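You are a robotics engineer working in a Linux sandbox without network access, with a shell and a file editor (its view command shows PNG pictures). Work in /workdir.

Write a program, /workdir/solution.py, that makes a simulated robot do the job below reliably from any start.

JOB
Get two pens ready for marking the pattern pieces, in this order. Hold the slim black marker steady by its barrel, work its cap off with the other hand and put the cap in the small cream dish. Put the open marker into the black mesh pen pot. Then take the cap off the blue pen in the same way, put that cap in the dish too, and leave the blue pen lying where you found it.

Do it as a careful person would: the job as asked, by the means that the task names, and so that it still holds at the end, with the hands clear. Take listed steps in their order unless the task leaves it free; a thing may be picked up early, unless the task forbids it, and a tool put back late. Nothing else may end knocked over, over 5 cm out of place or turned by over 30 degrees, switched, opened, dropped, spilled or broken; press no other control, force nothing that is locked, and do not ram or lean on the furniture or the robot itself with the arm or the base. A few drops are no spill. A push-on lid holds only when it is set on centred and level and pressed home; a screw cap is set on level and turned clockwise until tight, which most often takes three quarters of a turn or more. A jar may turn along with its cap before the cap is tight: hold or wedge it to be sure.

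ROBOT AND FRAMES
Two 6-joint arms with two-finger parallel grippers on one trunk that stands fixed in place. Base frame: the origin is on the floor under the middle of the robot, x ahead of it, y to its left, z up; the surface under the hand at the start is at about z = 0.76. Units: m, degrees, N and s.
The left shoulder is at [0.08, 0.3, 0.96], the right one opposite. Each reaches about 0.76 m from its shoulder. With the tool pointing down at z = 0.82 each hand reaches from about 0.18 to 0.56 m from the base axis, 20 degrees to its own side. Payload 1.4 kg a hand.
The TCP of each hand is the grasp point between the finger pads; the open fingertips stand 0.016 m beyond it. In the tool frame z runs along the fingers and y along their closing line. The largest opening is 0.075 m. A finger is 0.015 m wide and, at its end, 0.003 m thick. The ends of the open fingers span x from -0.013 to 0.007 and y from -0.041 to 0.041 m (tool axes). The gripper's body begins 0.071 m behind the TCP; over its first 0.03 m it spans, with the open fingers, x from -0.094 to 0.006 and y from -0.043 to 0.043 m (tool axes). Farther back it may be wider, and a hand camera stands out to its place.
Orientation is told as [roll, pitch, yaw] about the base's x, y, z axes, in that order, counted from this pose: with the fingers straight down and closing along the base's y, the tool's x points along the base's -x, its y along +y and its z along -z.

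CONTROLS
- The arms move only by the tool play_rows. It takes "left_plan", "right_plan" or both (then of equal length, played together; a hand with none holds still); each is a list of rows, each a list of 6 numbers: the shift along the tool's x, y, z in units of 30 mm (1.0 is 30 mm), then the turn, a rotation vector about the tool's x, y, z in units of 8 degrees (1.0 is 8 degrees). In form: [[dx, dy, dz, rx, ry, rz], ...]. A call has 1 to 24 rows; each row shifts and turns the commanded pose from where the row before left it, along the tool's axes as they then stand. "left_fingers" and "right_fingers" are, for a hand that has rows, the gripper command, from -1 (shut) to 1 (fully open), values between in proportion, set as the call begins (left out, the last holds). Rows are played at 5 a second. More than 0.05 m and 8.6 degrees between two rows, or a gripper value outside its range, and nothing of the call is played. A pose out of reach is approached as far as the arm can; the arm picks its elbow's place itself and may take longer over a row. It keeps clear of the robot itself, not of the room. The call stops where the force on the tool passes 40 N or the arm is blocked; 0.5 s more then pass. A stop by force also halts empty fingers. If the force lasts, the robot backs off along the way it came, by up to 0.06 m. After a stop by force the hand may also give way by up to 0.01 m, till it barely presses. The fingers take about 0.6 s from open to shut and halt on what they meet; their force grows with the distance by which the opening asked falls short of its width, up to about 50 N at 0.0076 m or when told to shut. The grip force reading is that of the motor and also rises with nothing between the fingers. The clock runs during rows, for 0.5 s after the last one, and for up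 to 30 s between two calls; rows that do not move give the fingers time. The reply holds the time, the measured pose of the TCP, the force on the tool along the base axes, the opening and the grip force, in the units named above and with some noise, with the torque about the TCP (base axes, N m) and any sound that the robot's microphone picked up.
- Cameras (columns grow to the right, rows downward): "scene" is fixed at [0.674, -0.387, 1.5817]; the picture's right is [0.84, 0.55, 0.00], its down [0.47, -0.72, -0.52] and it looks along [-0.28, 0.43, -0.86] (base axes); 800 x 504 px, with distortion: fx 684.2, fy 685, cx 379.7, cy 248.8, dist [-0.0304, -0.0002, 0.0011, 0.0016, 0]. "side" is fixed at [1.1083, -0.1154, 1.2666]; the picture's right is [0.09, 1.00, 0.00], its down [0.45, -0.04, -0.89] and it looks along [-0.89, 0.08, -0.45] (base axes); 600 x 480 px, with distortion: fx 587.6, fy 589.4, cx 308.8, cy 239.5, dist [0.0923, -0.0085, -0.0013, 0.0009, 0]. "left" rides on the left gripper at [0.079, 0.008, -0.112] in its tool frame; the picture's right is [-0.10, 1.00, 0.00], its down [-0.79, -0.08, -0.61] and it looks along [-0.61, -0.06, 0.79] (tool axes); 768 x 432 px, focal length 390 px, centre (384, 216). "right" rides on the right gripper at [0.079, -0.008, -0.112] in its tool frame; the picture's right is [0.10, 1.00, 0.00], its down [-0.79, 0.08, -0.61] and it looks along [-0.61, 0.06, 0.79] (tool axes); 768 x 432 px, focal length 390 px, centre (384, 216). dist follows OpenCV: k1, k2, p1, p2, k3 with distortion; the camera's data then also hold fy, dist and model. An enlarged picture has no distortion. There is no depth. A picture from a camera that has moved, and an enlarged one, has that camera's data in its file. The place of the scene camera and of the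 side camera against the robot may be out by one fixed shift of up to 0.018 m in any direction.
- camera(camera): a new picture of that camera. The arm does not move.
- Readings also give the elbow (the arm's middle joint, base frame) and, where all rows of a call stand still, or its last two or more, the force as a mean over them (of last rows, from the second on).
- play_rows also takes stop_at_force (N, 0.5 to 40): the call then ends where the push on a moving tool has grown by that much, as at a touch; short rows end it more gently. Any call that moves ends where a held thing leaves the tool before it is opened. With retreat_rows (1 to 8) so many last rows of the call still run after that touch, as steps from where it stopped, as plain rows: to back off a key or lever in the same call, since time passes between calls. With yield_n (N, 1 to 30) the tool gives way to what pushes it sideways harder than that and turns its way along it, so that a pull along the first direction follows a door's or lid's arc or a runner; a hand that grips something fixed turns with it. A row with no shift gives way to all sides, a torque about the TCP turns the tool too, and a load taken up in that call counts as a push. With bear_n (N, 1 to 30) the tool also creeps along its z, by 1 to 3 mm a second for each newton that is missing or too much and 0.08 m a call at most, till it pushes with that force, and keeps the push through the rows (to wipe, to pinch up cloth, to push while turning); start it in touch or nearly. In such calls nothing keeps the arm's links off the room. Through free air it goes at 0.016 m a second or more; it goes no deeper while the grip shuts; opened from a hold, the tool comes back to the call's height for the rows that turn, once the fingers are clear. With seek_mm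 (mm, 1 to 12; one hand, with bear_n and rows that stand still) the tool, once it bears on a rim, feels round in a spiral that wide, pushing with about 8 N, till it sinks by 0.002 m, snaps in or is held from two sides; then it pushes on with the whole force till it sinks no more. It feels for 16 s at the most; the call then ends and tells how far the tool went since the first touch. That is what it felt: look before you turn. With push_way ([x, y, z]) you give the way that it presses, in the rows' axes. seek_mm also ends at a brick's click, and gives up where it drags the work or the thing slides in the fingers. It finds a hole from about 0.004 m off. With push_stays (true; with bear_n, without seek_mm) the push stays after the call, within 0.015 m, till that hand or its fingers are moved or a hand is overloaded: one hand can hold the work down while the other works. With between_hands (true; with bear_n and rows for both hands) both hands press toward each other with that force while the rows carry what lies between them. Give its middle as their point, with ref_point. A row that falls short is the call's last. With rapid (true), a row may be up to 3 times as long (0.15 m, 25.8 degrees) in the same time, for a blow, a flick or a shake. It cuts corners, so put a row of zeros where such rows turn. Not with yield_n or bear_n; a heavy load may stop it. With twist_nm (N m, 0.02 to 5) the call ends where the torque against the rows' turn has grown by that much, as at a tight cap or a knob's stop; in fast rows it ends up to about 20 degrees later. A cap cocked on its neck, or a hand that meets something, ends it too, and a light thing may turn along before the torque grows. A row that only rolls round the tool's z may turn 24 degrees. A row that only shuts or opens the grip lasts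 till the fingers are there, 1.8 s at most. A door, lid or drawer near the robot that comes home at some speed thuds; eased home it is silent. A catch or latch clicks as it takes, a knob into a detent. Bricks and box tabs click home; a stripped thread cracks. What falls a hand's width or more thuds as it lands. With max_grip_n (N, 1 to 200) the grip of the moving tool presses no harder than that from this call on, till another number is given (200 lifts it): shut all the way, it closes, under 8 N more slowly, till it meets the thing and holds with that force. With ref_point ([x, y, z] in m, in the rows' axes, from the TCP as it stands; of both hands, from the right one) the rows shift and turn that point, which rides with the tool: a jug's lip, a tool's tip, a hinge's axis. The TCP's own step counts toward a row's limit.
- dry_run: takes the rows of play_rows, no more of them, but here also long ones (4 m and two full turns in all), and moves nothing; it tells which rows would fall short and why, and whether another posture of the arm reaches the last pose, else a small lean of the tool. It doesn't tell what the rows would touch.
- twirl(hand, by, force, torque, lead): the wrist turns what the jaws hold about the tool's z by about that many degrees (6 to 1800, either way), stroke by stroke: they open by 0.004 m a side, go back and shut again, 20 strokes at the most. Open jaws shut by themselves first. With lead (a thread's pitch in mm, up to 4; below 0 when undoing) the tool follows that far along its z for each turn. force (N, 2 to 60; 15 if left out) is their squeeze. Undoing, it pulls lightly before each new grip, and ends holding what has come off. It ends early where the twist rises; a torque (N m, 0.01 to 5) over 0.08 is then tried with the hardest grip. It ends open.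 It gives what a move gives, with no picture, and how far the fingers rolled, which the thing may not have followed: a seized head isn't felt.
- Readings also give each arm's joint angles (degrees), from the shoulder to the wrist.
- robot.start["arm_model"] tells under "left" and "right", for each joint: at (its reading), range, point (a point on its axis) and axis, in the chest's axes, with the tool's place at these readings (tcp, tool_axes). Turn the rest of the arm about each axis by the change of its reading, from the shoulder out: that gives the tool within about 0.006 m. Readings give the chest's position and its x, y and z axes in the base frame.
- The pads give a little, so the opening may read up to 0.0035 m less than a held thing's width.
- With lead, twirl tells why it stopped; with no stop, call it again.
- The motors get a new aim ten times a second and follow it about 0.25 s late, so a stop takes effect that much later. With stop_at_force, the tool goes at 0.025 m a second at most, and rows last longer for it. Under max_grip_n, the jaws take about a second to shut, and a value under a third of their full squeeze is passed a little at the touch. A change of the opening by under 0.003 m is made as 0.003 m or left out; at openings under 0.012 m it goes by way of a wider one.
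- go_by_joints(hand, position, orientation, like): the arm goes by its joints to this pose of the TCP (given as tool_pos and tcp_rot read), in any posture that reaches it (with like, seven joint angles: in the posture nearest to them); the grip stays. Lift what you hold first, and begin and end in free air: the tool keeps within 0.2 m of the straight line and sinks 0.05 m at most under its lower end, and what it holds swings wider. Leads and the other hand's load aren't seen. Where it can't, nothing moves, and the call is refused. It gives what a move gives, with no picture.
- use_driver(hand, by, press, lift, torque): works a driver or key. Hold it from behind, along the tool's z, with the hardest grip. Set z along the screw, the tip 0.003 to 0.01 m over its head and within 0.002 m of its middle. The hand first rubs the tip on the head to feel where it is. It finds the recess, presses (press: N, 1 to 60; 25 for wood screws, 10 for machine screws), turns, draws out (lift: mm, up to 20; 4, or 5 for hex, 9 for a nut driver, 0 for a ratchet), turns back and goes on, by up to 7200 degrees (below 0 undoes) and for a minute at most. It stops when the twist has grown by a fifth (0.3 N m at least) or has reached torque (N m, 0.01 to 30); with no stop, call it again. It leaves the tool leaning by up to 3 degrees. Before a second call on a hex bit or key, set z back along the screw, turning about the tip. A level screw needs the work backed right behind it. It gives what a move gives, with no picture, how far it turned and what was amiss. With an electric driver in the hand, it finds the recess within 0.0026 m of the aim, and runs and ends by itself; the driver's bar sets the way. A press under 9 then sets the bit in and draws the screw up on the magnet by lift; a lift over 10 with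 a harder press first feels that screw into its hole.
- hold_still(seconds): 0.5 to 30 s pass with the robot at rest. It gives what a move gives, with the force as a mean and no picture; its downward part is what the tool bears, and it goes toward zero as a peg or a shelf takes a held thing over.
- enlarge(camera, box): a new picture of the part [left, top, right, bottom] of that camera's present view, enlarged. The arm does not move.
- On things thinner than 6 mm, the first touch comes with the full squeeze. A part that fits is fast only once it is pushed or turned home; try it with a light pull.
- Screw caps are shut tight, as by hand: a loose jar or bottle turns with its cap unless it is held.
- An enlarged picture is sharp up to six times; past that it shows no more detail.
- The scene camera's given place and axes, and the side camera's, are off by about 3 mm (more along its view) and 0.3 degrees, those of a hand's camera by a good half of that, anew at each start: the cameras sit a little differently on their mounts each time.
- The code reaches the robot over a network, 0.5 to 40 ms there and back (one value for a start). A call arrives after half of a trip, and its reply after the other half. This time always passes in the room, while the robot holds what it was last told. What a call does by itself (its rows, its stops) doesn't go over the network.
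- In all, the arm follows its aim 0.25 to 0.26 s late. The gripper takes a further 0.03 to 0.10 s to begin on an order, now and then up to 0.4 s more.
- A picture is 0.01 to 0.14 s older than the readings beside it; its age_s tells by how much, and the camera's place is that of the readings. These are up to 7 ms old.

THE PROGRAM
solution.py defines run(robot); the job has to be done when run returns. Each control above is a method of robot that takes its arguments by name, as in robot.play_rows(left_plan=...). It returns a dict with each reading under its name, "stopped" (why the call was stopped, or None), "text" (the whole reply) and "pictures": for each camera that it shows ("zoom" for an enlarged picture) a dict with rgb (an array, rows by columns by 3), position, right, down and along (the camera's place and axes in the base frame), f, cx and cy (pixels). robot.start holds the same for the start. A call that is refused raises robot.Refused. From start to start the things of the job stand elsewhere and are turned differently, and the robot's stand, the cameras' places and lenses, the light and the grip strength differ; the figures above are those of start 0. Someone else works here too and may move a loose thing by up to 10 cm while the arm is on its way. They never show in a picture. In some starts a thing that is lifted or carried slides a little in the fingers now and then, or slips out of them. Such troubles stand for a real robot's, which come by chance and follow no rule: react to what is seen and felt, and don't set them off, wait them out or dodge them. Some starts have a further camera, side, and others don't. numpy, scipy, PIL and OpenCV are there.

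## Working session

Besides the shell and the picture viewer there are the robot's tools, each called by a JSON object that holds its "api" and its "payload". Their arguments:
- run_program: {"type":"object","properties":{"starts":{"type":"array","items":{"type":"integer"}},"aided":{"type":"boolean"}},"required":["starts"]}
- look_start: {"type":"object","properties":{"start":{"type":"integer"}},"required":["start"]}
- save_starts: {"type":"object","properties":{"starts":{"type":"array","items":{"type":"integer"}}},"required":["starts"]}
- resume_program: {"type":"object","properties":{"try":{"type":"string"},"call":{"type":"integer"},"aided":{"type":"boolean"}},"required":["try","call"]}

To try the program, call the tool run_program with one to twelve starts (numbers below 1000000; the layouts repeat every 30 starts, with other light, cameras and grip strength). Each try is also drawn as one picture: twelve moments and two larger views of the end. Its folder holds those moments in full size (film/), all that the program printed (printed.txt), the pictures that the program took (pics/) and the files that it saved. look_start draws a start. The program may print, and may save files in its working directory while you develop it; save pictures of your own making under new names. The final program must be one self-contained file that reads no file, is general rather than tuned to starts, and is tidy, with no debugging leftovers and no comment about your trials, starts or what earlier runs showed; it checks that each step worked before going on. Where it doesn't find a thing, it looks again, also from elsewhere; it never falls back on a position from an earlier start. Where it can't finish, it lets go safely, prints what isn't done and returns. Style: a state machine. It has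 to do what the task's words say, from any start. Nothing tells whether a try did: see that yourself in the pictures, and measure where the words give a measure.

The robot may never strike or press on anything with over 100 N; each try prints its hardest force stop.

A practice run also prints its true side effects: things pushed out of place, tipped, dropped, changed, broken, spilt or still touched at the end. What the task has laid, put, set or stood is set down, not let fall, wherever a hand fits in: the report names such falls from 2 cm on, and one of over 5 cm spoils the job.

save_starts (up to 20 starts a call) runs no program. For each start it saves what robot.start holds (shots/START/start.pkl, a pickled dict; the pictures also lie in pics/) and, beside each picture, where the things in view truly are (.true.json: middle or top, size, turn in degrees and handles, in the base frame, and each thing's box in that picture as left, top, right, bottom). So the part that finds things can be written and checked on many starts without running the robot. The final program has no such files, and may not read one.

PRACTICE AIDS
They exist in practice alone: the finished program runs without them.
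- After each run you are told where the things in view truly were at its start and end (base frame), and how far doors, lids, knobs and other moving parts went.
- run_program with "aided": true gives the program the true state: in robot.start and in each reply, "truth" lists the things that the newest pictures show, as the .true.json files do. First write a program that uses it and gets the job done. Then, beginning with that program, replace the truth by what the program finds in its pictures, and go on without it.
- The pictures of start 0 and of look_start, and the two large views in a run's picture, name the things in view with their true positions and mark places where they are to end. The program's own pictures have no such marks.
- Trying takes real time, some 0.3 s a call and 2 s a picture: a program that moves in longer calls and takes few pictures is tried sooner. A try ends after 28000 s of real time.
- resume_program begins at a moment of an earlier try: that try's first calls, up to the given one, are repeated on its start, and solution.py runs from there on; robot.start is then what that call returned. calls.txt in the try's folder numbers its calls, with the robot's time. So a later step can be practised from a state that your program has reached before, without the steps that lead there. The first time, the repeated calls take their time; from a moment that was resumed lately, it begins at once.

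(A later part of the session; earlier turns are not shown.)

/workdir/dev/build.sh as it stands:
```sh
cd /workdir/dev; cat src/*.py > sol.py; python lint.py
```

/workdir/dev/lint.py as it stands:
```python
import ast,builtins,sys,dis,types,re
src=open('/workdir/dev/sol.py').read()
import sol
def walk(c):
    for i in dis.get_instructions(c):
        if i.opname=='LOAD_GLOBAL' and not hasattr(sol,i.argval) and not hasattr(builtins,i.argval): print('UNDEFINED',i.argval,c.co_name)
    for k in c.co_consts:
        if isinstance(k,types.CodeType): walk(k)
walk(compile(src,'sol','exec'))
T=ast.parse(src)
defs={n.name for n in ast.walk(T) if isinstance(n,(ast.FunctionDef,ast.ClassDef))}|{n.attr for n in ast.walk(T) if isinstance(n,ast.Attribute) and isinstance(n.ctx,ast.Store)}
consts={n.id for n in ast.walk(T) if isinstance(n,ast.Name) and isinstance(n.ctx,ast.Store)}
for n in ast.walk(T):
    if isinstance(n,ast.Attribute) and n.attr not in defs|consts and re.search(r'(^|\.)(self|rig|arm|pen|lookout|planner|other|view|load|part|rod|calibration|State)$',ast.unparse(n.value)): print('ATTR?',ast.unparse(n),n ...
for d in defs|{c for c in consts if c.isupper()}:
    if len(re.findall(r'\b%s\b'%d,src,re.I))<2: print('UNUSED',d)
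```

```bash
cd /workdir; sh dev/build.sh; cat dev/src/a_head.py dev/src/b_arm.py dev/src/f_rig.py
```

```text
"""Uncap the black marker and the blue pen.

Both caps go into the dish, the marker into the pen pot, and the blue pen back to its place.

The arms' readings are off by up to centimetres, so the program first calibrates them: it
matches the marbling of the table in the hands' pictures with that in the scene camera's.
All places are then told in one "world" frame, which is tied to the scene camera and has the
table top at z = TABLE. The job itself is the state machine in class Job.
"""
import copy
from collections import Counter
from contextlib import suppress
from dataclasses import dataclass
from enum import Enum, auto

import cv2
import numpy as np
from scipy.optimize import least_squares
from scipy.spatial.transform import Rotation

DEG = np.pi / 180
UP = np.array([0.0, 0.0, 1.0])
RANDOM = np.random.default_rng(0)

TABLE = 0.76
DISH_RADIUS, DISH_HEIGHT, DISH_FOOT, DISH_FLOOR = 0.061, 0.032, 0.032, 0.007
POT_RADIUS, POT_HEIGHT, POT_FLOOR = 0.040, 0.098, 0.003
CLOTH_HEIGHT = 0.005

# Places along a pen are counted from the middle of its barrel toward its cap.
REAR, CAP_MOUTH, NIB, CAP_TOP = -0.0675, 0.041, 0.0675, 0.075
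BARREL_RADIUS, CAP_RADIUS = 0.0056, 0.0066


# ---------------------------------------------------------------------------- geometry

def unit(v):
    return v / np.maximum(np.linalg.norm(v, axis=-1, keepdims=True), 1e-12)


def length(v):
    return np.sqrt(np.sum(np.square(v), axis=-1))


def turn(axis, angle):
    """Rotation matrices about the coordinate axis 0, 1 or 2."""
    angle = np.asarray(angle, float)
    i, j = (axis + 1) % 3, (axis + 2) % 3
    matrix = np.zeros(angle.shape + (3, 3))
    matrix[..., axis, axis] = 1
    matrix[..., i, i] = matrix[..., j, j] = np.cos(angle)
    matrix[..., j, i] = np.sin(angle)
    matrix[..., i, j] = -matrix[..., j, i]
    return matrix


def from_rotvec(vector):
    return Rotation.from_rotvec(vector).as_matrix()


def to_rotvec(matrix):
    return Rotation.from_matrix(matrix).as_rotvec()


def apply(matrix, vector):
    return (matrix @ np.asarray(vector)[..., None])[..., 0]


def transposed(matrix):
    return np.swapaxes(matrix, -1, -2)


def direction(heading, pitch=0.0):
    heading, pitch = np.broadcast_arrays(heading, pitch)
    level = np.cos(pitch)
    return np.stack([np.cos(heading) * level, np.sin(heading) * level, np.sin(pitch)], -1)


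def segment_distance(points, start, end):
    share = np.clip((points - start) @ (end - start) / np.sum(np.square(end - start)), 0, 1)
    return length(points - start - share[..., None] * (end - start))


def ball_gaps(centres, radii, other_centres, other_radii):
    """The table of distances between the balls of two sets."""
    squares = (np.square(centres).sum(-1)[..., None] + np.square(other_centres).sum(-1)[..., None, :]
               - 2 * centres @ transposed(other_centres))
    return np.sqrt(np.maximum(squares, 0)) - radii[:, None] - other_radii


def shortfall(value, wanted):
    """A cost that is 0 from the wanted value up, and 1 where the value is 0."""
    return np.square(np.maximum(0, 1 - value / wanted))


def search(cost, low, high, count=1500, rounds=7, seeds=None):
    """Minimise a cost of rows of parameters within a box, by sampling ever closer."""
    low, high = np.array(low, float), np.array(high, float)
    rows = RANDOM.uniform(low, high, (count, len(low)))
    if seeds is not None:
        rows = np.vstack([seeds, rows])
    costs = cost(rows)
    brood = max(min(count, 150), count // 6)
    for step in range(rounds):
        keep = np.argsort(costs)[:max(3, brood // (8 + 4 * step))]
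        spread = 0.12 * 0.02 ** (step / rounds) * (high - low)
        children = rows[RANDOM.choice(keep, brood)] + RANDOM.normal(size=(brood, len(low))) * spread
        children = np.clip(children, low, high)
        rows, costs = np.vstack([rows[keep], children]), np.r_[costs[keep], cost(children)]
    return rows[costs.argmin()], costs.min()


@dataclass
class Rod:
    """The pose of a pen or of its cap: the place 0 along it, and the way toward the cap's top."""
    origin: np.ndarray
    axis: np.ndarray

    def at(self, place):
        return self.origin + np.asarray(place)[..., None] * self.axis

    @property
    def heading(self):
        return np.arctan2(self.axis[1], self.axis[0])

    def out_of(self, position, rotation):
        """This pose, given in a tool's frame, in the frame in which the tool's pose is told."""
        return Rod(position + apply(rotation, self.origin), apply(rotation, self.axis))

    def into(self, position, rotation):
        back = transposed(rotation)
        return Rod(apply(back, self.origin - position), apply(back, self.axis))


# ---------------------------------------------------------------------------- the arms

UPPER_ARM, WRIST_LINK = 0.264, 0.074
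FOREARM = np.array([0.245, 0.0, 0.06])
WRIST_IN_TOOL = np.array([-0.044, 0.0, -0.1663])
CAMERA_IN_TOOL = np.array([0.079, 0.0, -0.112])
JOINT_LIMITS = DEG * np.array([[-148, -88, 2, -88, -88, -118], [148, 118, 175, 88, 88, 118]])
FRICTION_LAG = DEG * np.array([0.4, 0.8, 0.45, 0.45, 0.35, 0.35])
MOST_LEAD = DEG * np.array([1, 2.5, 2.5, 2.2, 1.2, 1.2])
STIFFNESS = np.array([80.0, 80, 80, 10, 10, 10])
FINGERTIP, FULL_OPENING = 0.016, 0.075

# Balls that cover a finger (x, distance from its pad, z, radius) and the rest of the hand.
FINGER_BALLS = np.array([
    [0.000, 0.001, 0.010, 0.006], [-0.004, 0.000, -0.003, 0.011], [-0.004, 0.003, -0.021, 0.012],
    [-0.024, 0.003, -0.021, 0.012], [-0.007, 0.010, -0.043, 0.016], [-0.038, 0.010, -0.042, 0.016],
    [-0.010, 0.014, -0.063, 0.019], [-0.048, 0.014, -0.063, 0.019], [-0.081, 0.014, -0.064, 0.018]])
HAND_BALLS = np.array(
    [[x, y, -0.080, 0.022] for x in (-0.012, -0.044, -0.077) for y in (-0.026, 0.026)]
    + [[-0.044, 0, -0.110, 0.033], [-0.044, 0, -0.140, 0.033], [-0.083, 0, -0.100, 0.022]]
    + [[x, 0, -0.125, 0.014] for x in (0.0, 0.025, 0.05)] + [[0.085, 0, -0.123, 0.025]])
LINK_RADII = np.array([0.038, 0.040, 0.042, 0.045, 0.04, 0.04, 0.04, 0.045, 0.06, 0.05])
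LOAD_BALLS = 8


def chain(side, q):
    """Shoulder, elbow, fourth joint, wrist, the fourth link's axes and the tool's axes."""
    swing = turn(2, q[..., 0])
    shoulder = np.array([0.06, 0.3 * side, 0.96]) + 0.02 * swing[..., 0]
    elbow = shoulder + UPPER_ARM * (swing @ turn(1, q[..., 1]))[..., 2]
    pitch = q[..., 1] + q[..., 2] - np.pi / 2
    fourth = elbow + swing @ turn(1, pitch) @ FOREARM
    link = swing @ turn(1, pitch + q[..., 3])
    tool = link @ turn(2, q[..., 4]) @ turn(0, q[..., 5]) @ turn(1, np.pi / 2)
    return shoulder, elbow, fourth, fourth + WRIST_LINK * link[..., 0], link, tool


def forward(side, q):
    *_, wrist, _, tool = chain(side, q)
    return wrist - tool @ WRIST_IN_TOOL, tool


def inverse(side, position, rotation):
    """The joint angles for a tool pose, and their margin to the limits (below 0: out of reach)."""
    wrist = position + rotation @ WRIST_IN_TOOL - np.array([0.06, 0.3 * side, 0.96])
    swing = np.arctan2(wrist[..., 1], wrist[..., 0])
    hand = turn(2, -swing) @ rotation @ turn(1, -np.pi / 2)
    pitch = np.arctan2(-hand[..., 2, 0], hand[..., 0, 0])
    out = length(wrist[..., :2]) - 0.02 - WRIST_LINK * np.cos(pitch)
    up = wrist[..., 2] + WRIST_LINK * np.sin(pitch)
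    fore = length(FOREARM)
    stretch = (out ** 2 + up ** 2 - UPPER_ARM ** 2 - fore ** 2) / (2 * UPPER_ARM * fore)
    bend = np.arccos(np.clip(stretch, -1, 1))
    lift = np.arctan2(out, up) - np.arctan2(fore * np.sin(bend), UPPER_ARM + fore * np.cos(bend))
    elbow = bend + np.arctan2(FOREARM[2], FOREARM[0])
    q = np.stack([swing, lift, elbow, pitch - lift - elbow + np.pi / 2,
                  np.arcsin(np.clip(hand[..., 1, 0], -1, 1)),
                  np.arctan2(-hand[..., 1, 2], hand[..., 1, 1])], -1)
    margin = np.minimum(q - JOINT_LIMITS[0], JOINT_LIMITS[1] - q).min(-1)
    margin = np.minimum(margin, 78 * DEG - np.abs(q[..., 4]))
    return q, np.minimum(margin, 0.5 * (bend - 10 * DEG) - np.maximum(0, stretch - 1))


def pushing(q, point, force):
    """The command with which joints that stay at q exert a force at a point (both in tool axes)."""
    shoulder, elbow, fourth, wrist, link, tool = chain(0, q)
    point, force = wrist + apply(tool, point - WRIST_IN_TOOL), apply(tool, force)
    joints = [(np.array([0.06, 0, 0]), UP), (shoulder, link[..., 1]), (elbow, link[..., 1]),
              (fourth, link[..., 1]), (wrist, link[..., 2]), (wrist, tool[..., 2])]
    torques = [(np.cross(point - pivot, force) * axis).sum(-1) for pivot, axis in joints]
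    return q + np.stack(torques, -1) / STIFFNESS


def trunk_distance(points):
    """The distance of points from the robot's shelf, its mast and the feet of its arms."""
    distance = length(points - np.clip(points, [-0.1, -0.43, 0], [0.165, 0.43, 0.864]))
    for x, y, top, radius in ((-0.02, 0, 2, 0.03), (0.06, 0.3, 0.94, 0.05), (0.06, -0.3, 0.94, 0.05)):
        distance = np.minimum(distance, length(points - np.clip(points, [x, y, 0], [x, y, top])) - radius)
    return distance


def sag_shape(q):
    """How the arm's weight bears on its joints, each in an arbitrary unit."""
    pitch = q[..., 1] + q[..., 2] - np.pi / 2
    load = np.zeros_like(q)
    load[..., 3] = np.cos(pitch + q[..., 3]) * (0.5 + 0.5 * np.cos(q[..., 4]))
    load[..., 2] = 0.3 * load[..., 3] + np.cos(pitch - 0.24)
    load[..., 1] = load[..., 2] + 1.5 * np.sin(q[..., 1])
    return load


class Arm:
    """One arm: its readings, its calibration and what it holds. Poses are in the world frame."""

    def __init__(self, name, start):
        self.name = name
        self.side = 1 if name == "left" else -1
        self.base_shift, self.base_turn = np.zeros(3), np.eye(3)
        self.offsets, self.sag, self.slack, self.mount = np.zeros((4, 6))
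        self.load = None
        self.shunned = []
        self.read(start)
        self.command = self.read_pose
        self.home = self.read_q

    def read(self, reply):
        angles = Rotation.from_euler("xyz", reply[self.name + "_tcp_rot"], degrees=True)
        self.read_pose = (np.array(reply[self.name + "_tool_pos"], float),
                          angles.as_matrix() @ np.diag([-1.0, 1.0, -1.0]))
        self.read_q = inverse(self.side, *self.read_pose)[0]
        self.posture = list(reply[self.name + "_joint angles"])
        self.opening = float(reply[self.name + "_gripper_width"])

    @property
    def lag(self):
        """For each joint, from -1 to 1, the side of its command on which it has come to rest."""
        return np.tanh((self.read_q - inverse(self.side, *self.command)[0]) / 0.003)

    @property
    def q(self):
        return self.read_q + self.offsets + self.sag * sag_shape(self.read_q) + self.slack * self.lag

    @property
    def commanded_q(self):
        q = inverse(self.side, *self.command)[0]
        return q + self.offsets + self.sag * sag_shape(q)

    @property
    def pose(self):
        return self.pose_at(self.q)

    def pose_at(self, q):
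        position, rotation = forward(self.side, q)
        return position @ self.base_turn.T + self.base_shift, self.base_turn @ rotation

    def solve(self, position, rotation):
        """Like `inverse`; the margin also shrinks near joint angles that were not reached before."""
        q, margin = inverse(self.side, (position - self.base_shift) @ self.base_turn,
                            self.base_turn.T @ rotation)
        for shunned in self.shunned:
            margin = np.minimum(margin, 0.3 * length(q - shunned))
        return q, margin

    def command_for(self, q):
        return forward(self.side, q - self.offsets - self.sag * sag_shape(q))

    def balls(self, q, opening):
        """Centres and radii of balls that cover the arm; the fingers' come first, tips first."""
        shoulder, elbow, fourth, wrist, link, tool = chain(self.side, q)
        fingers = np.repeat(FINGER_BALLS + [0, opening / 2, 0, 0], 2, axis=0)
        fingers[::2, 1] *= -1
        hand = np.vstack([fingers, HAND_BALLS])
        links = [wrist, wrist + 0.055 * link[..., 2], fourth + 0.045 * link[..., 2]]
        links += [fourth + share * (elbow - fourth) for share in (0, 0.2, 0.4, 0.6, 0.8, 1)]
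        links.append((shoulder + elbow) / 2)
        centres = np.concatenate([
            wrist[..., None, :] + (hand[:, :3] - WRIST_IN_TOOL) @ transposed(tool),
            np.stack(links, -2)], -2)
        return centres @ self.base_turn.T + self.base_shift, np.r_[hand[:, 3], LINK_RADII]

    def hand_hulls(self):
        """The corners of the two fingers and of the gripper's body."""
        position, rotation = self.pose
        outline = ((0.007, 0.017, 0.004), (-0.007, 0.017, 0.004), (0.007, -0.055, 0.03),
                   (-0.065, -0.047, 0.03), (0.007, -0.075, 0.03), (-0.09, -0.075, 0.03))
        hulls = [[[x, side * (self.opening / 2 + y), z] for x, z, thick in outline for y in (0, thick)]
                 for side in (-1, 1)]
        half = max(0.044, self.opening / 2 + 0.03)
        hulls.append([[x, y, z] for x, z in ((0.007, -0.062), (-0.094, -0.052), (0.007, -0.1),
                                             (-0.094, -0.1)) for y in (-half, half)])
        return [position + np.array(hull) @ rotation.T for hull in hulls]


# ---------------------------------------------------------------------------- moving and looking

# Openings as read: a barrel lies between the first two, a cap between the last two.
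THINNEST_HOLD, CAP_HOLD, THICKEST_HOLD = 0.005, 0.0104, 0.017


class Setback(Exception):
    """A step did not work out. The job takes stock and tries again."""


class Hindrance(Setback):
    """A setback that may be due to a hand that is not free, or that stands in the way."""


class Rig:
    """The robot at its table: moves that keep clear of the things, and calibrated views."""

    def __init__(self, robot):
        self.robot = robot
        self.arms = [Arm(name, robot.start) for name in ("left", "right")]
        self.calibration = None
        self.dish = self.pot = None
        self.pot_filled = False
        self.lying = {}
        self.last_seen = {}
        self.fallen = set()
        self.heard_pop = False

    def other(self, arm):
        return self.arms[arm is self.arms[0]]

    # -- clearances

    def room_gaps(self, centres, radii):
        """For each ball, its distance from the trunk, the dish, the pot, lying pens and the
        clutter at the sides."""
        gaps = np.maximum(0.45 - np.abs(centres[..., 1]), centres[..., 2] - TABLE - 0.15)
        gaps = np.minimum(gaps, trunk_distance(centres - np.mean([arm.base_shift for arm in self.arms], 0)))
        walls = [(self.dish, (DISH_FOOT, DISH_FLOOR), (DISH_RADIUS, DISH_HEIGHT)),
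                 (self.pot, (POT_RADIUS, 0), (POT_RADIUS, POT_HEIGHT))]
        if self.pot_filled:
            walls += [(self.pot, (0, 0.14), (0.055, 0.125)), (self.pot, (0.05, 0.1), (0.055, 0.125))]
        for middle, low, high in walls:
            if middle is not None:
< truncated lines 352-362 >
... load is not None:
            rod = load.rod.out_of(*arm.pose_at(q))
            held = [rod.at(place) for place in np.linspace(*load.part.span, LOAD_BALLS)]
            centres = np.concatenate([centres, np.stack(held, -2)], -2)
            radii = np.r_[radii, [0.008] * LOAD_BALLS]
        return centres, radii

    def other_gaps(self, arm, centres, radii):
        """For each ball, its distance from the other arm as that stands."""
        other = self.other(arm)
        return ball_gaps(centres, radii, *self.body(other, other.q, load=other.load)).min(-1)

    def clearance(self, arm, q):
        """The least distance of an arm and its load from anything else. As long as the pot's
        place is not known, it may stand anywhere."""
        centres, radii = self.body(arm, q, load=arm.load)
        gaps = np.minimum(self.room_gaps(centres, radii), self.other_gaps(arm, centres, radii))
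        floor = TABLE + (0.9 * POT_HEIGHT if self.pot is None else 0)
        return np.minimum(gaps, centres[..., 2] - radii - floor).min(-1)

    def table_margin(self, points):
        """How far points lie inside the part of the table that the hands' cameras have seen."""
        corners = cv2.convexHull(self.calibration.table_points.astype(np.float32))[:, 0]
        along = unit(np.roll(corners, -1, axis=0) - corners)
        inward = np.stack([-along[:, 1], along[:, 0]], -1)
        return (points[..., :2] @ inward.T - (corners * inward).sum(1)).min(-1)

    def hazard(self, points):
        """A cost for holding something at points that have no open table under them."""
        below = points * [1, 1, 0] + (TABLE + 0.02) * UP
        margin = np.maximum(self.table_margin(below), -0.04)
        return 5 * shortfall(margin, 0.08) + 3 * shortfall(self.room_gaps(below, 0), 0.06)

    def on_surface(self, point):
        """The point of the table, or of the cloth on it, under a point."""
        if self.calibration is None:
            return np.r_[point[:2], TABLE]
        grid = self.calibration.grid
        i, j = np.clip((point[:2] - grid[0, 0, :2]) / Calibration.CELL, 0, len(grid) - 1).astype(int)
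        return np.r_[point[:2], grid[i, j, 2]]

    # -- moves

    def call(self, control, **arguments):
        reply = getattr(self.robot, control)(**arguments)
        for arm in self.arms:
            arm.read(reply)
        self.heard_pop |= "pop" in str(reply.get("heard"))
        return reply

    def drop_lost_loads(self):
        """Forget the loads of hands whose fingers have closed up. Gives the parts concerned."""
        lost = []
        for arm in self.arms:
            if arm.load is not None and arm.opening < THINNEST_HOLD:
                lost.append(arm.load.part)
                self.last_seen[arm.load.part] = arm.load.rod.out_of(*arm.pose).at(arm.load.part.middle)
                arm.load = None
        self.fallen.update(lost)
        return lost

    def check_loads(self):
        for part in self.drop_lost_loads():
            raise Setback(f"the {part.name} slipped out of the fingers")

    def rest_where_it_is(self, arm):
        """After a stop the commanded pose is unknown: make it the measured one."""
        position, rotation = arm.command = arm.read_pose
        angles = Rotation.from_matrix(rotation @ np.diag([-1.0, 1.0, -1.0])).as_euler("xyz", True)
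        try:
            self.call("go_by_joints", hand=arm.name, position=position.tolist(),
                      orientation=angles.tolist(), like=arm.posture)
        except self.robot.Refused:
            pass

    def play(self, courses):
        """Command, for one arm or both, a list of poses as the robot counts them."""
        plans = {}
        for arm, poses in courses.items():
            plans[arm.name + "_plan"] = [
                np.r_[(goal - here) @ axes / 0.03, to_rotvec(axes.T @ goal_axes) / (8 * DEG)].tolist()
                for (here, axes), (goal, goal_axes) in zip([arm.command] + poses, poses)]
        reply = self.call("play_rows", **plans)
        trouble = "a pose is out of reach" if "out of reach" in reply["text"] else reply["stopped"]
        for arm, poses in courses.items():
            arm.command = poses[-1]
            if trouble:
                if "left the tool" not in trouble:
                    arm.shunned = arm.shunned[-2:] + [arm.commanded_q]
                self.rest_where_it_is(arm)
        if trouble:
            raise Setback(f"a move ended early: {trouble}")

    def follow(self, arm, waypoints, pace=1.0):
        """Command the joints along straight lines through waypoints."""
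        poses, start = [arm.command], arm.commanded_q
        for goal in waypoints:
            shares = np.linspace(0, 1, 21)[:, None]
            positions, rotations = arm.command_for(start + shares * (goal - start))
            steps = 20 * max(length(np.diff(positions, axis=0)).max() / 0.03,
                             length(to_rotvec(transposed(rotations[:-1]) @ rotations[1:])).max() / (7 * DEG))
            shares = np.linspace(0, 1, int(steps / pace) + 2)[1:, None]
            poses += zip(*arm.command_for(start + shares * (goal - start)))
            start = goal
        for first in range(1, len(poses), 24):
            self.play({arm: poses[first:first + 24]})
            self.check_loads()

    def settle(self, arm, q, tolerance=0.0015, tries=4):
        """Lead the command past the goal until the soft joints have got there."""
        position, rotation = arm.pose_at(q)
        for _ in range(tries):
            if (length(position - arm.pose[0]) < tolerance
                    and length(to_rotvec(rotation.T @ arm.pose[1])) < 15 * tolerance):
                break
            lead = arm.commanded_q - arm.q
            self.follow(arm, [q + np.clip(lead, -MOST_LEAD, MOST_LEAD)])
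        if length(position - arm.pose[0]) > tolerance + 0.025:
            self.rest_where_it_is(arm)
            raise Setback(f"the {arm.name} hand is held back")

    def go(self, arm, waypoints, pace=1.0, tolerance=0.0015):
        goal = waypoints[-1]
        last_leg = goal - ([arm.q] + list(waypoints))[-2]
        lead = 0.8 * FRICTION_LAG * np.tanh(last_leg / (0.15 * DEG))
        self.follow(arm, list(waypoints[:-1]) + [goal + lead], pace)
        self.settle(arm, goal, tolerance)

    def glide(self, arm, position, rotation, pace=0.4, tolerance=0.0015):
        """Move the tool along a straight line."""
        here, axes = arm.pose
        shares = np.linspace(0, 1, int(length(position - here) / 0.03) + 2)[1:, None]
        waypoints, margins = arm.solve(here + shares * (position - here),
                                       from_rotvec(shares * to_rotvec(rotation @ axes.T)) @ axes)
        if margins.min() < -3 * DEG:
            raise Setback(f"a straight move is out of the {arm.name} arm's reach")
        self.go(arm, waypoints, pace, tolerance)

    def route(self, arm, goal):
        """Waypoints to joint angles by a way that is clear."""
        start = arm.q
        shares = np.linspace(0, 1, 31)
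        bumps = np.stack([np.interp(shares, [0, 0.2, 0.8, 1], row) for row in np.eye(4)[1:3]], -1)
        straight = start + shares[:, None] * (goal - start)
        ends = self.clearance(arm, straight[[0, -1]])
        wanted = np.minimum(0.028, np.minimum(ends[0] + 0.1 * shares, ends[1] + 0.1 * shares[::-1]))

        def paths(detours):
            return straight + bumps @ detours.reshape(-1, 2, 6)

        def cost(detours):
            q = paths(detours)
            beyond = np.maximum(JOINT_LIMITS[0] + 6 * DEG - q, q - JOINT_LIMITS[1] + 6 * DEG)
            total = 400 * np.maximum(0, wanted - self.clearance(arm, q)).max(-1)
            total += 50 * np.maximum(0, beyond[:, [6, 24]]).sum((1, 2))
            total += 50 * np.maximum(0, 24 * DEG - q[:, [6, 24], 2]).sum(1)
            places = arm.pose_at(q)[0]
            if arm.load is not None:
                rod = arm.load.rod.out_of(*arm.pose_at(q))
                held = np.array([rod.at(place) for place in np.linspace(*arm.load.part.span, 3)])
                total += (self.hazard(held) + 15 * (held[..., 2] - TABLE)).max(0).mean(-1)
            return total + 4 * length(np.diff(places, axis=1)).sum(-1) + 0.3 * length(detours)

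        detours = np.zeros(12)
        if (wanted - self.clearance(arm, straight)).max() > 0.002:
            positions, rotations = arm.pose_at(straight[[0, 6, 24, -1]])
            seeds = [detours]
            shifts = [rise * UP for rise in (0.02, 0.04, 0.07, 0.1, 0.15)]
            shifts += [aside * direction(heading) + 0.015 * UP
                       for aside in (0.05, 0.1) for heading in np.arange(8) * 45 * DEG]
            for shift in shifts:
                shifted = arm.solve(positions + shift, rotations)[0]
                seeds += [(shifted[pair] - straight[[6, 24]]).ravel() for pair in ([0, 3], [1, 2])]
            limit = np.tile([0.5, 0.7, 0.7, 0.7, 0.6, 0.6], 2)
            detours = search(cost, -limit, limit, 70, 8, np.array(seeds))[0]
        path = paths(detours)[0]
        if (np.minimum(wanted - 0.004, 0.012) - self.clearance(arm, path)).max() > 0:
            raise Setback(f"no clear way for the {arm.name} arm")
        return path[[6, 24, -1]] if detours.any() else path[[-1]]

    def travel(self, arm, goal, tolerance=0.02):
        self.go(arm, self.route(arm, goal), 1.0 if arm.load is None else 0.8, tolerance)

    def fingers(self, arm, opening, force=200):
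        self.call("play_rows", max_grip_n=force, **{arm.name + "_plan": [[0] * 6] * 2,
                                                    arm.name + "_fingers": 2 * opening / FULL_OPENING - 1})

    def grip(self, arm, by_cap):
        """Shut the fingers, gently at first. Tells whether they hold a cap, or a barrel, as meant."""
        self.fingers(arm, 0, force=5)
        if arm.opening > THICKEST_HOLD:
            # The fingertips may be dragging on the table.
            self.glide(arm, arm.pose[0] + 0.001 * UP, arm.pose[1], tolerance=0.003)
            self.call("hold_still", seconds=3)
        if arm.opening < THICKEST_HOLD:
            self.fingers(arm, 0)
        return THINNEST_HOLD < arm.opening < THICKEST_HOLD and (arm.opening > CAP_HOLD) == by_cap

    def let_go(self, arm, opening):
        arm.load = None
        self.fingers(arm, opening)

    def park(self, arm):
        if length(arm.q - arm.home) > 3 * DEG:
            self.travel(arm, arm.home)

    # -- views

    def hide_arms(self, view, own=None):
        for arm in self.arms:
            for hull in arm.hand_hulls():
                view.hide_hull(hull)
            if arm is not own:
                centres, radii = arm.balls(arm.q, arm.opening)
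                first = 2 * len(FINGER_BALLS) if self.calibration else 0
                view.hide_balls(centres[first:], radii[first:] + (0 if self.calibration else 0.008))
        return view

    def overview(self):
        """All that the scene camera sees, in twice its detail."""
        whole = self.robot.camera(camera="scene")["pictures"]["scene"]
        height, width = whole["rgb"].shape[:2]
        boxes = [[x * width, y * height, (x + 0.54) * width, (y + 0.54) * height]
                 for x in (0, 0.46) for y in (0, 0.46)]
        view = stitch(whole, [self.robot.enlarge(camera="scene", box=[int(b) for b in box])
                              ["pictures"]["zoom"] for box in boxes])
        return self.hide_arms(self.calibration.scene_view(view) if self.calibration else view)

    def scene_close_up(self, point, radius):
        """An enlarged view of the scene camera around a point."""
        whole = self.calibration.scene_view(self.calibration.scene)
        size = whole.size / 2
        share = np.clip(radius * whole.focal / length(point - whole.position) / size[1], 0.17, 0.9)
        corner = np.clip(whole.project(point) / 2 - share * size / 2, 0, (1 - share) * size)
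        box = [int(b) for b in (*corner, *(corner + share * size))]
        picture = self.robot.enlarge(camera="scene", box=box)["pictures"]["zoom"]
        return self.hide_arms(self.calibration.scene_view(View(picture)))

    def hand_view(self, arm):
        """A new picture of a hand's camera. It also serves to refine the calibration."""
        self.call("hold_still", seconds=0.5)
        picture = self.robot.camera(camera=arm.name)["pictures"][arm.name]
        self.calibration.learn(arm, picture, self.hide_arms(self.calibration.hand_view(arm, picture), arm))
        return self.hide_arms(self.calibration.hand_view(arm, picture), arm)

    def viewpoint(self, arm, point, distance=0.24, wrist=None, along=None):
        """Joint angles at which a point shows above the fingertips in a hand's picture, if
        possible with the given angles of the wrist, or seen along the given line."""
        def joints(rows):
            heading, tilt, roll, reach = rows.T
            aim = turn(2, heading) @ turn(1, np.pi - tilt) @ turn(2, heading + roll)
            rotation = aim @ turn(1, 21 * DEG)
            return arm.solve(point - reach[..., None] * aim[..., 2] - rotation @ CAMERA_IN_TOOL, rotation)

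        def cost(rows):
            q, margin = joints(rows)
            total = 20 * shortfall(margin, 12 * DEG) + 20 * shortfall(self.clearance(arm, q), 0.045)
            total += 2 * rows[:, 1] ** 2 + np.square((rows[:, 3] - distance) / 0.08)
            if along is not None:
                position, rotation = arm.pose_at(q)
                eye = position + rotation @ CAMERA_IN_TOOL
                sight = eye[:, None] + np.linspace(0, 0.85, 12)[:, None] * (point - eye)[:, None]
                other = self.other(arm)
                free = ball_gaps(sight, np.zeros(12), *other.balls(other.q, other.opening)).min((1, 2))
                total += 6 * shortfall(np.abs(unit(point - eye) @ along), 0.8) + 4 * shortfall(free, 0.03)
            liked, weight = ((0, 0), 0.1) if wrist is None else (wrist, 3)
            return total + weight * np.square(q[:, 4:] - liked).sum(-1)

        return joints(search(cost, [-np.pi, 0, -np.pi, 0.18], [np.pi, 70 * DEG, np.pi, 0.42], 900)[0])[0]

    def calibrate(self, scene, places):
        """Let each hand look at places on the table with its wrist turned in several ways."""
        self.calibration = Calibration(scene, self.arms)
        wrists = DEG * np.array([(0, 0), (25, 75), (-25, 20), (0, -75), (25, -20), (-20, -50), (0, 50)])
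        for arm in self.arms:
            self.fingers(arm, 0.03)
            nearest = sorted(places, key=lambda place: -arm.side * place[1])
            for number, wrist in enumerate(wrists):
                if self.calibration.count(arm) < 4:
                    place = nearest[number % len(nearest)]
                    self.travel(arm, self.viewpoint(arm, place, wrist=wrist * arm.side))
                    self.hand_view(arm)
            self.park(arm)
            if self.calibration.count(arm) < 2:
                raise Setback(f"the {arm.name} hand's pictures do not match the table")
```

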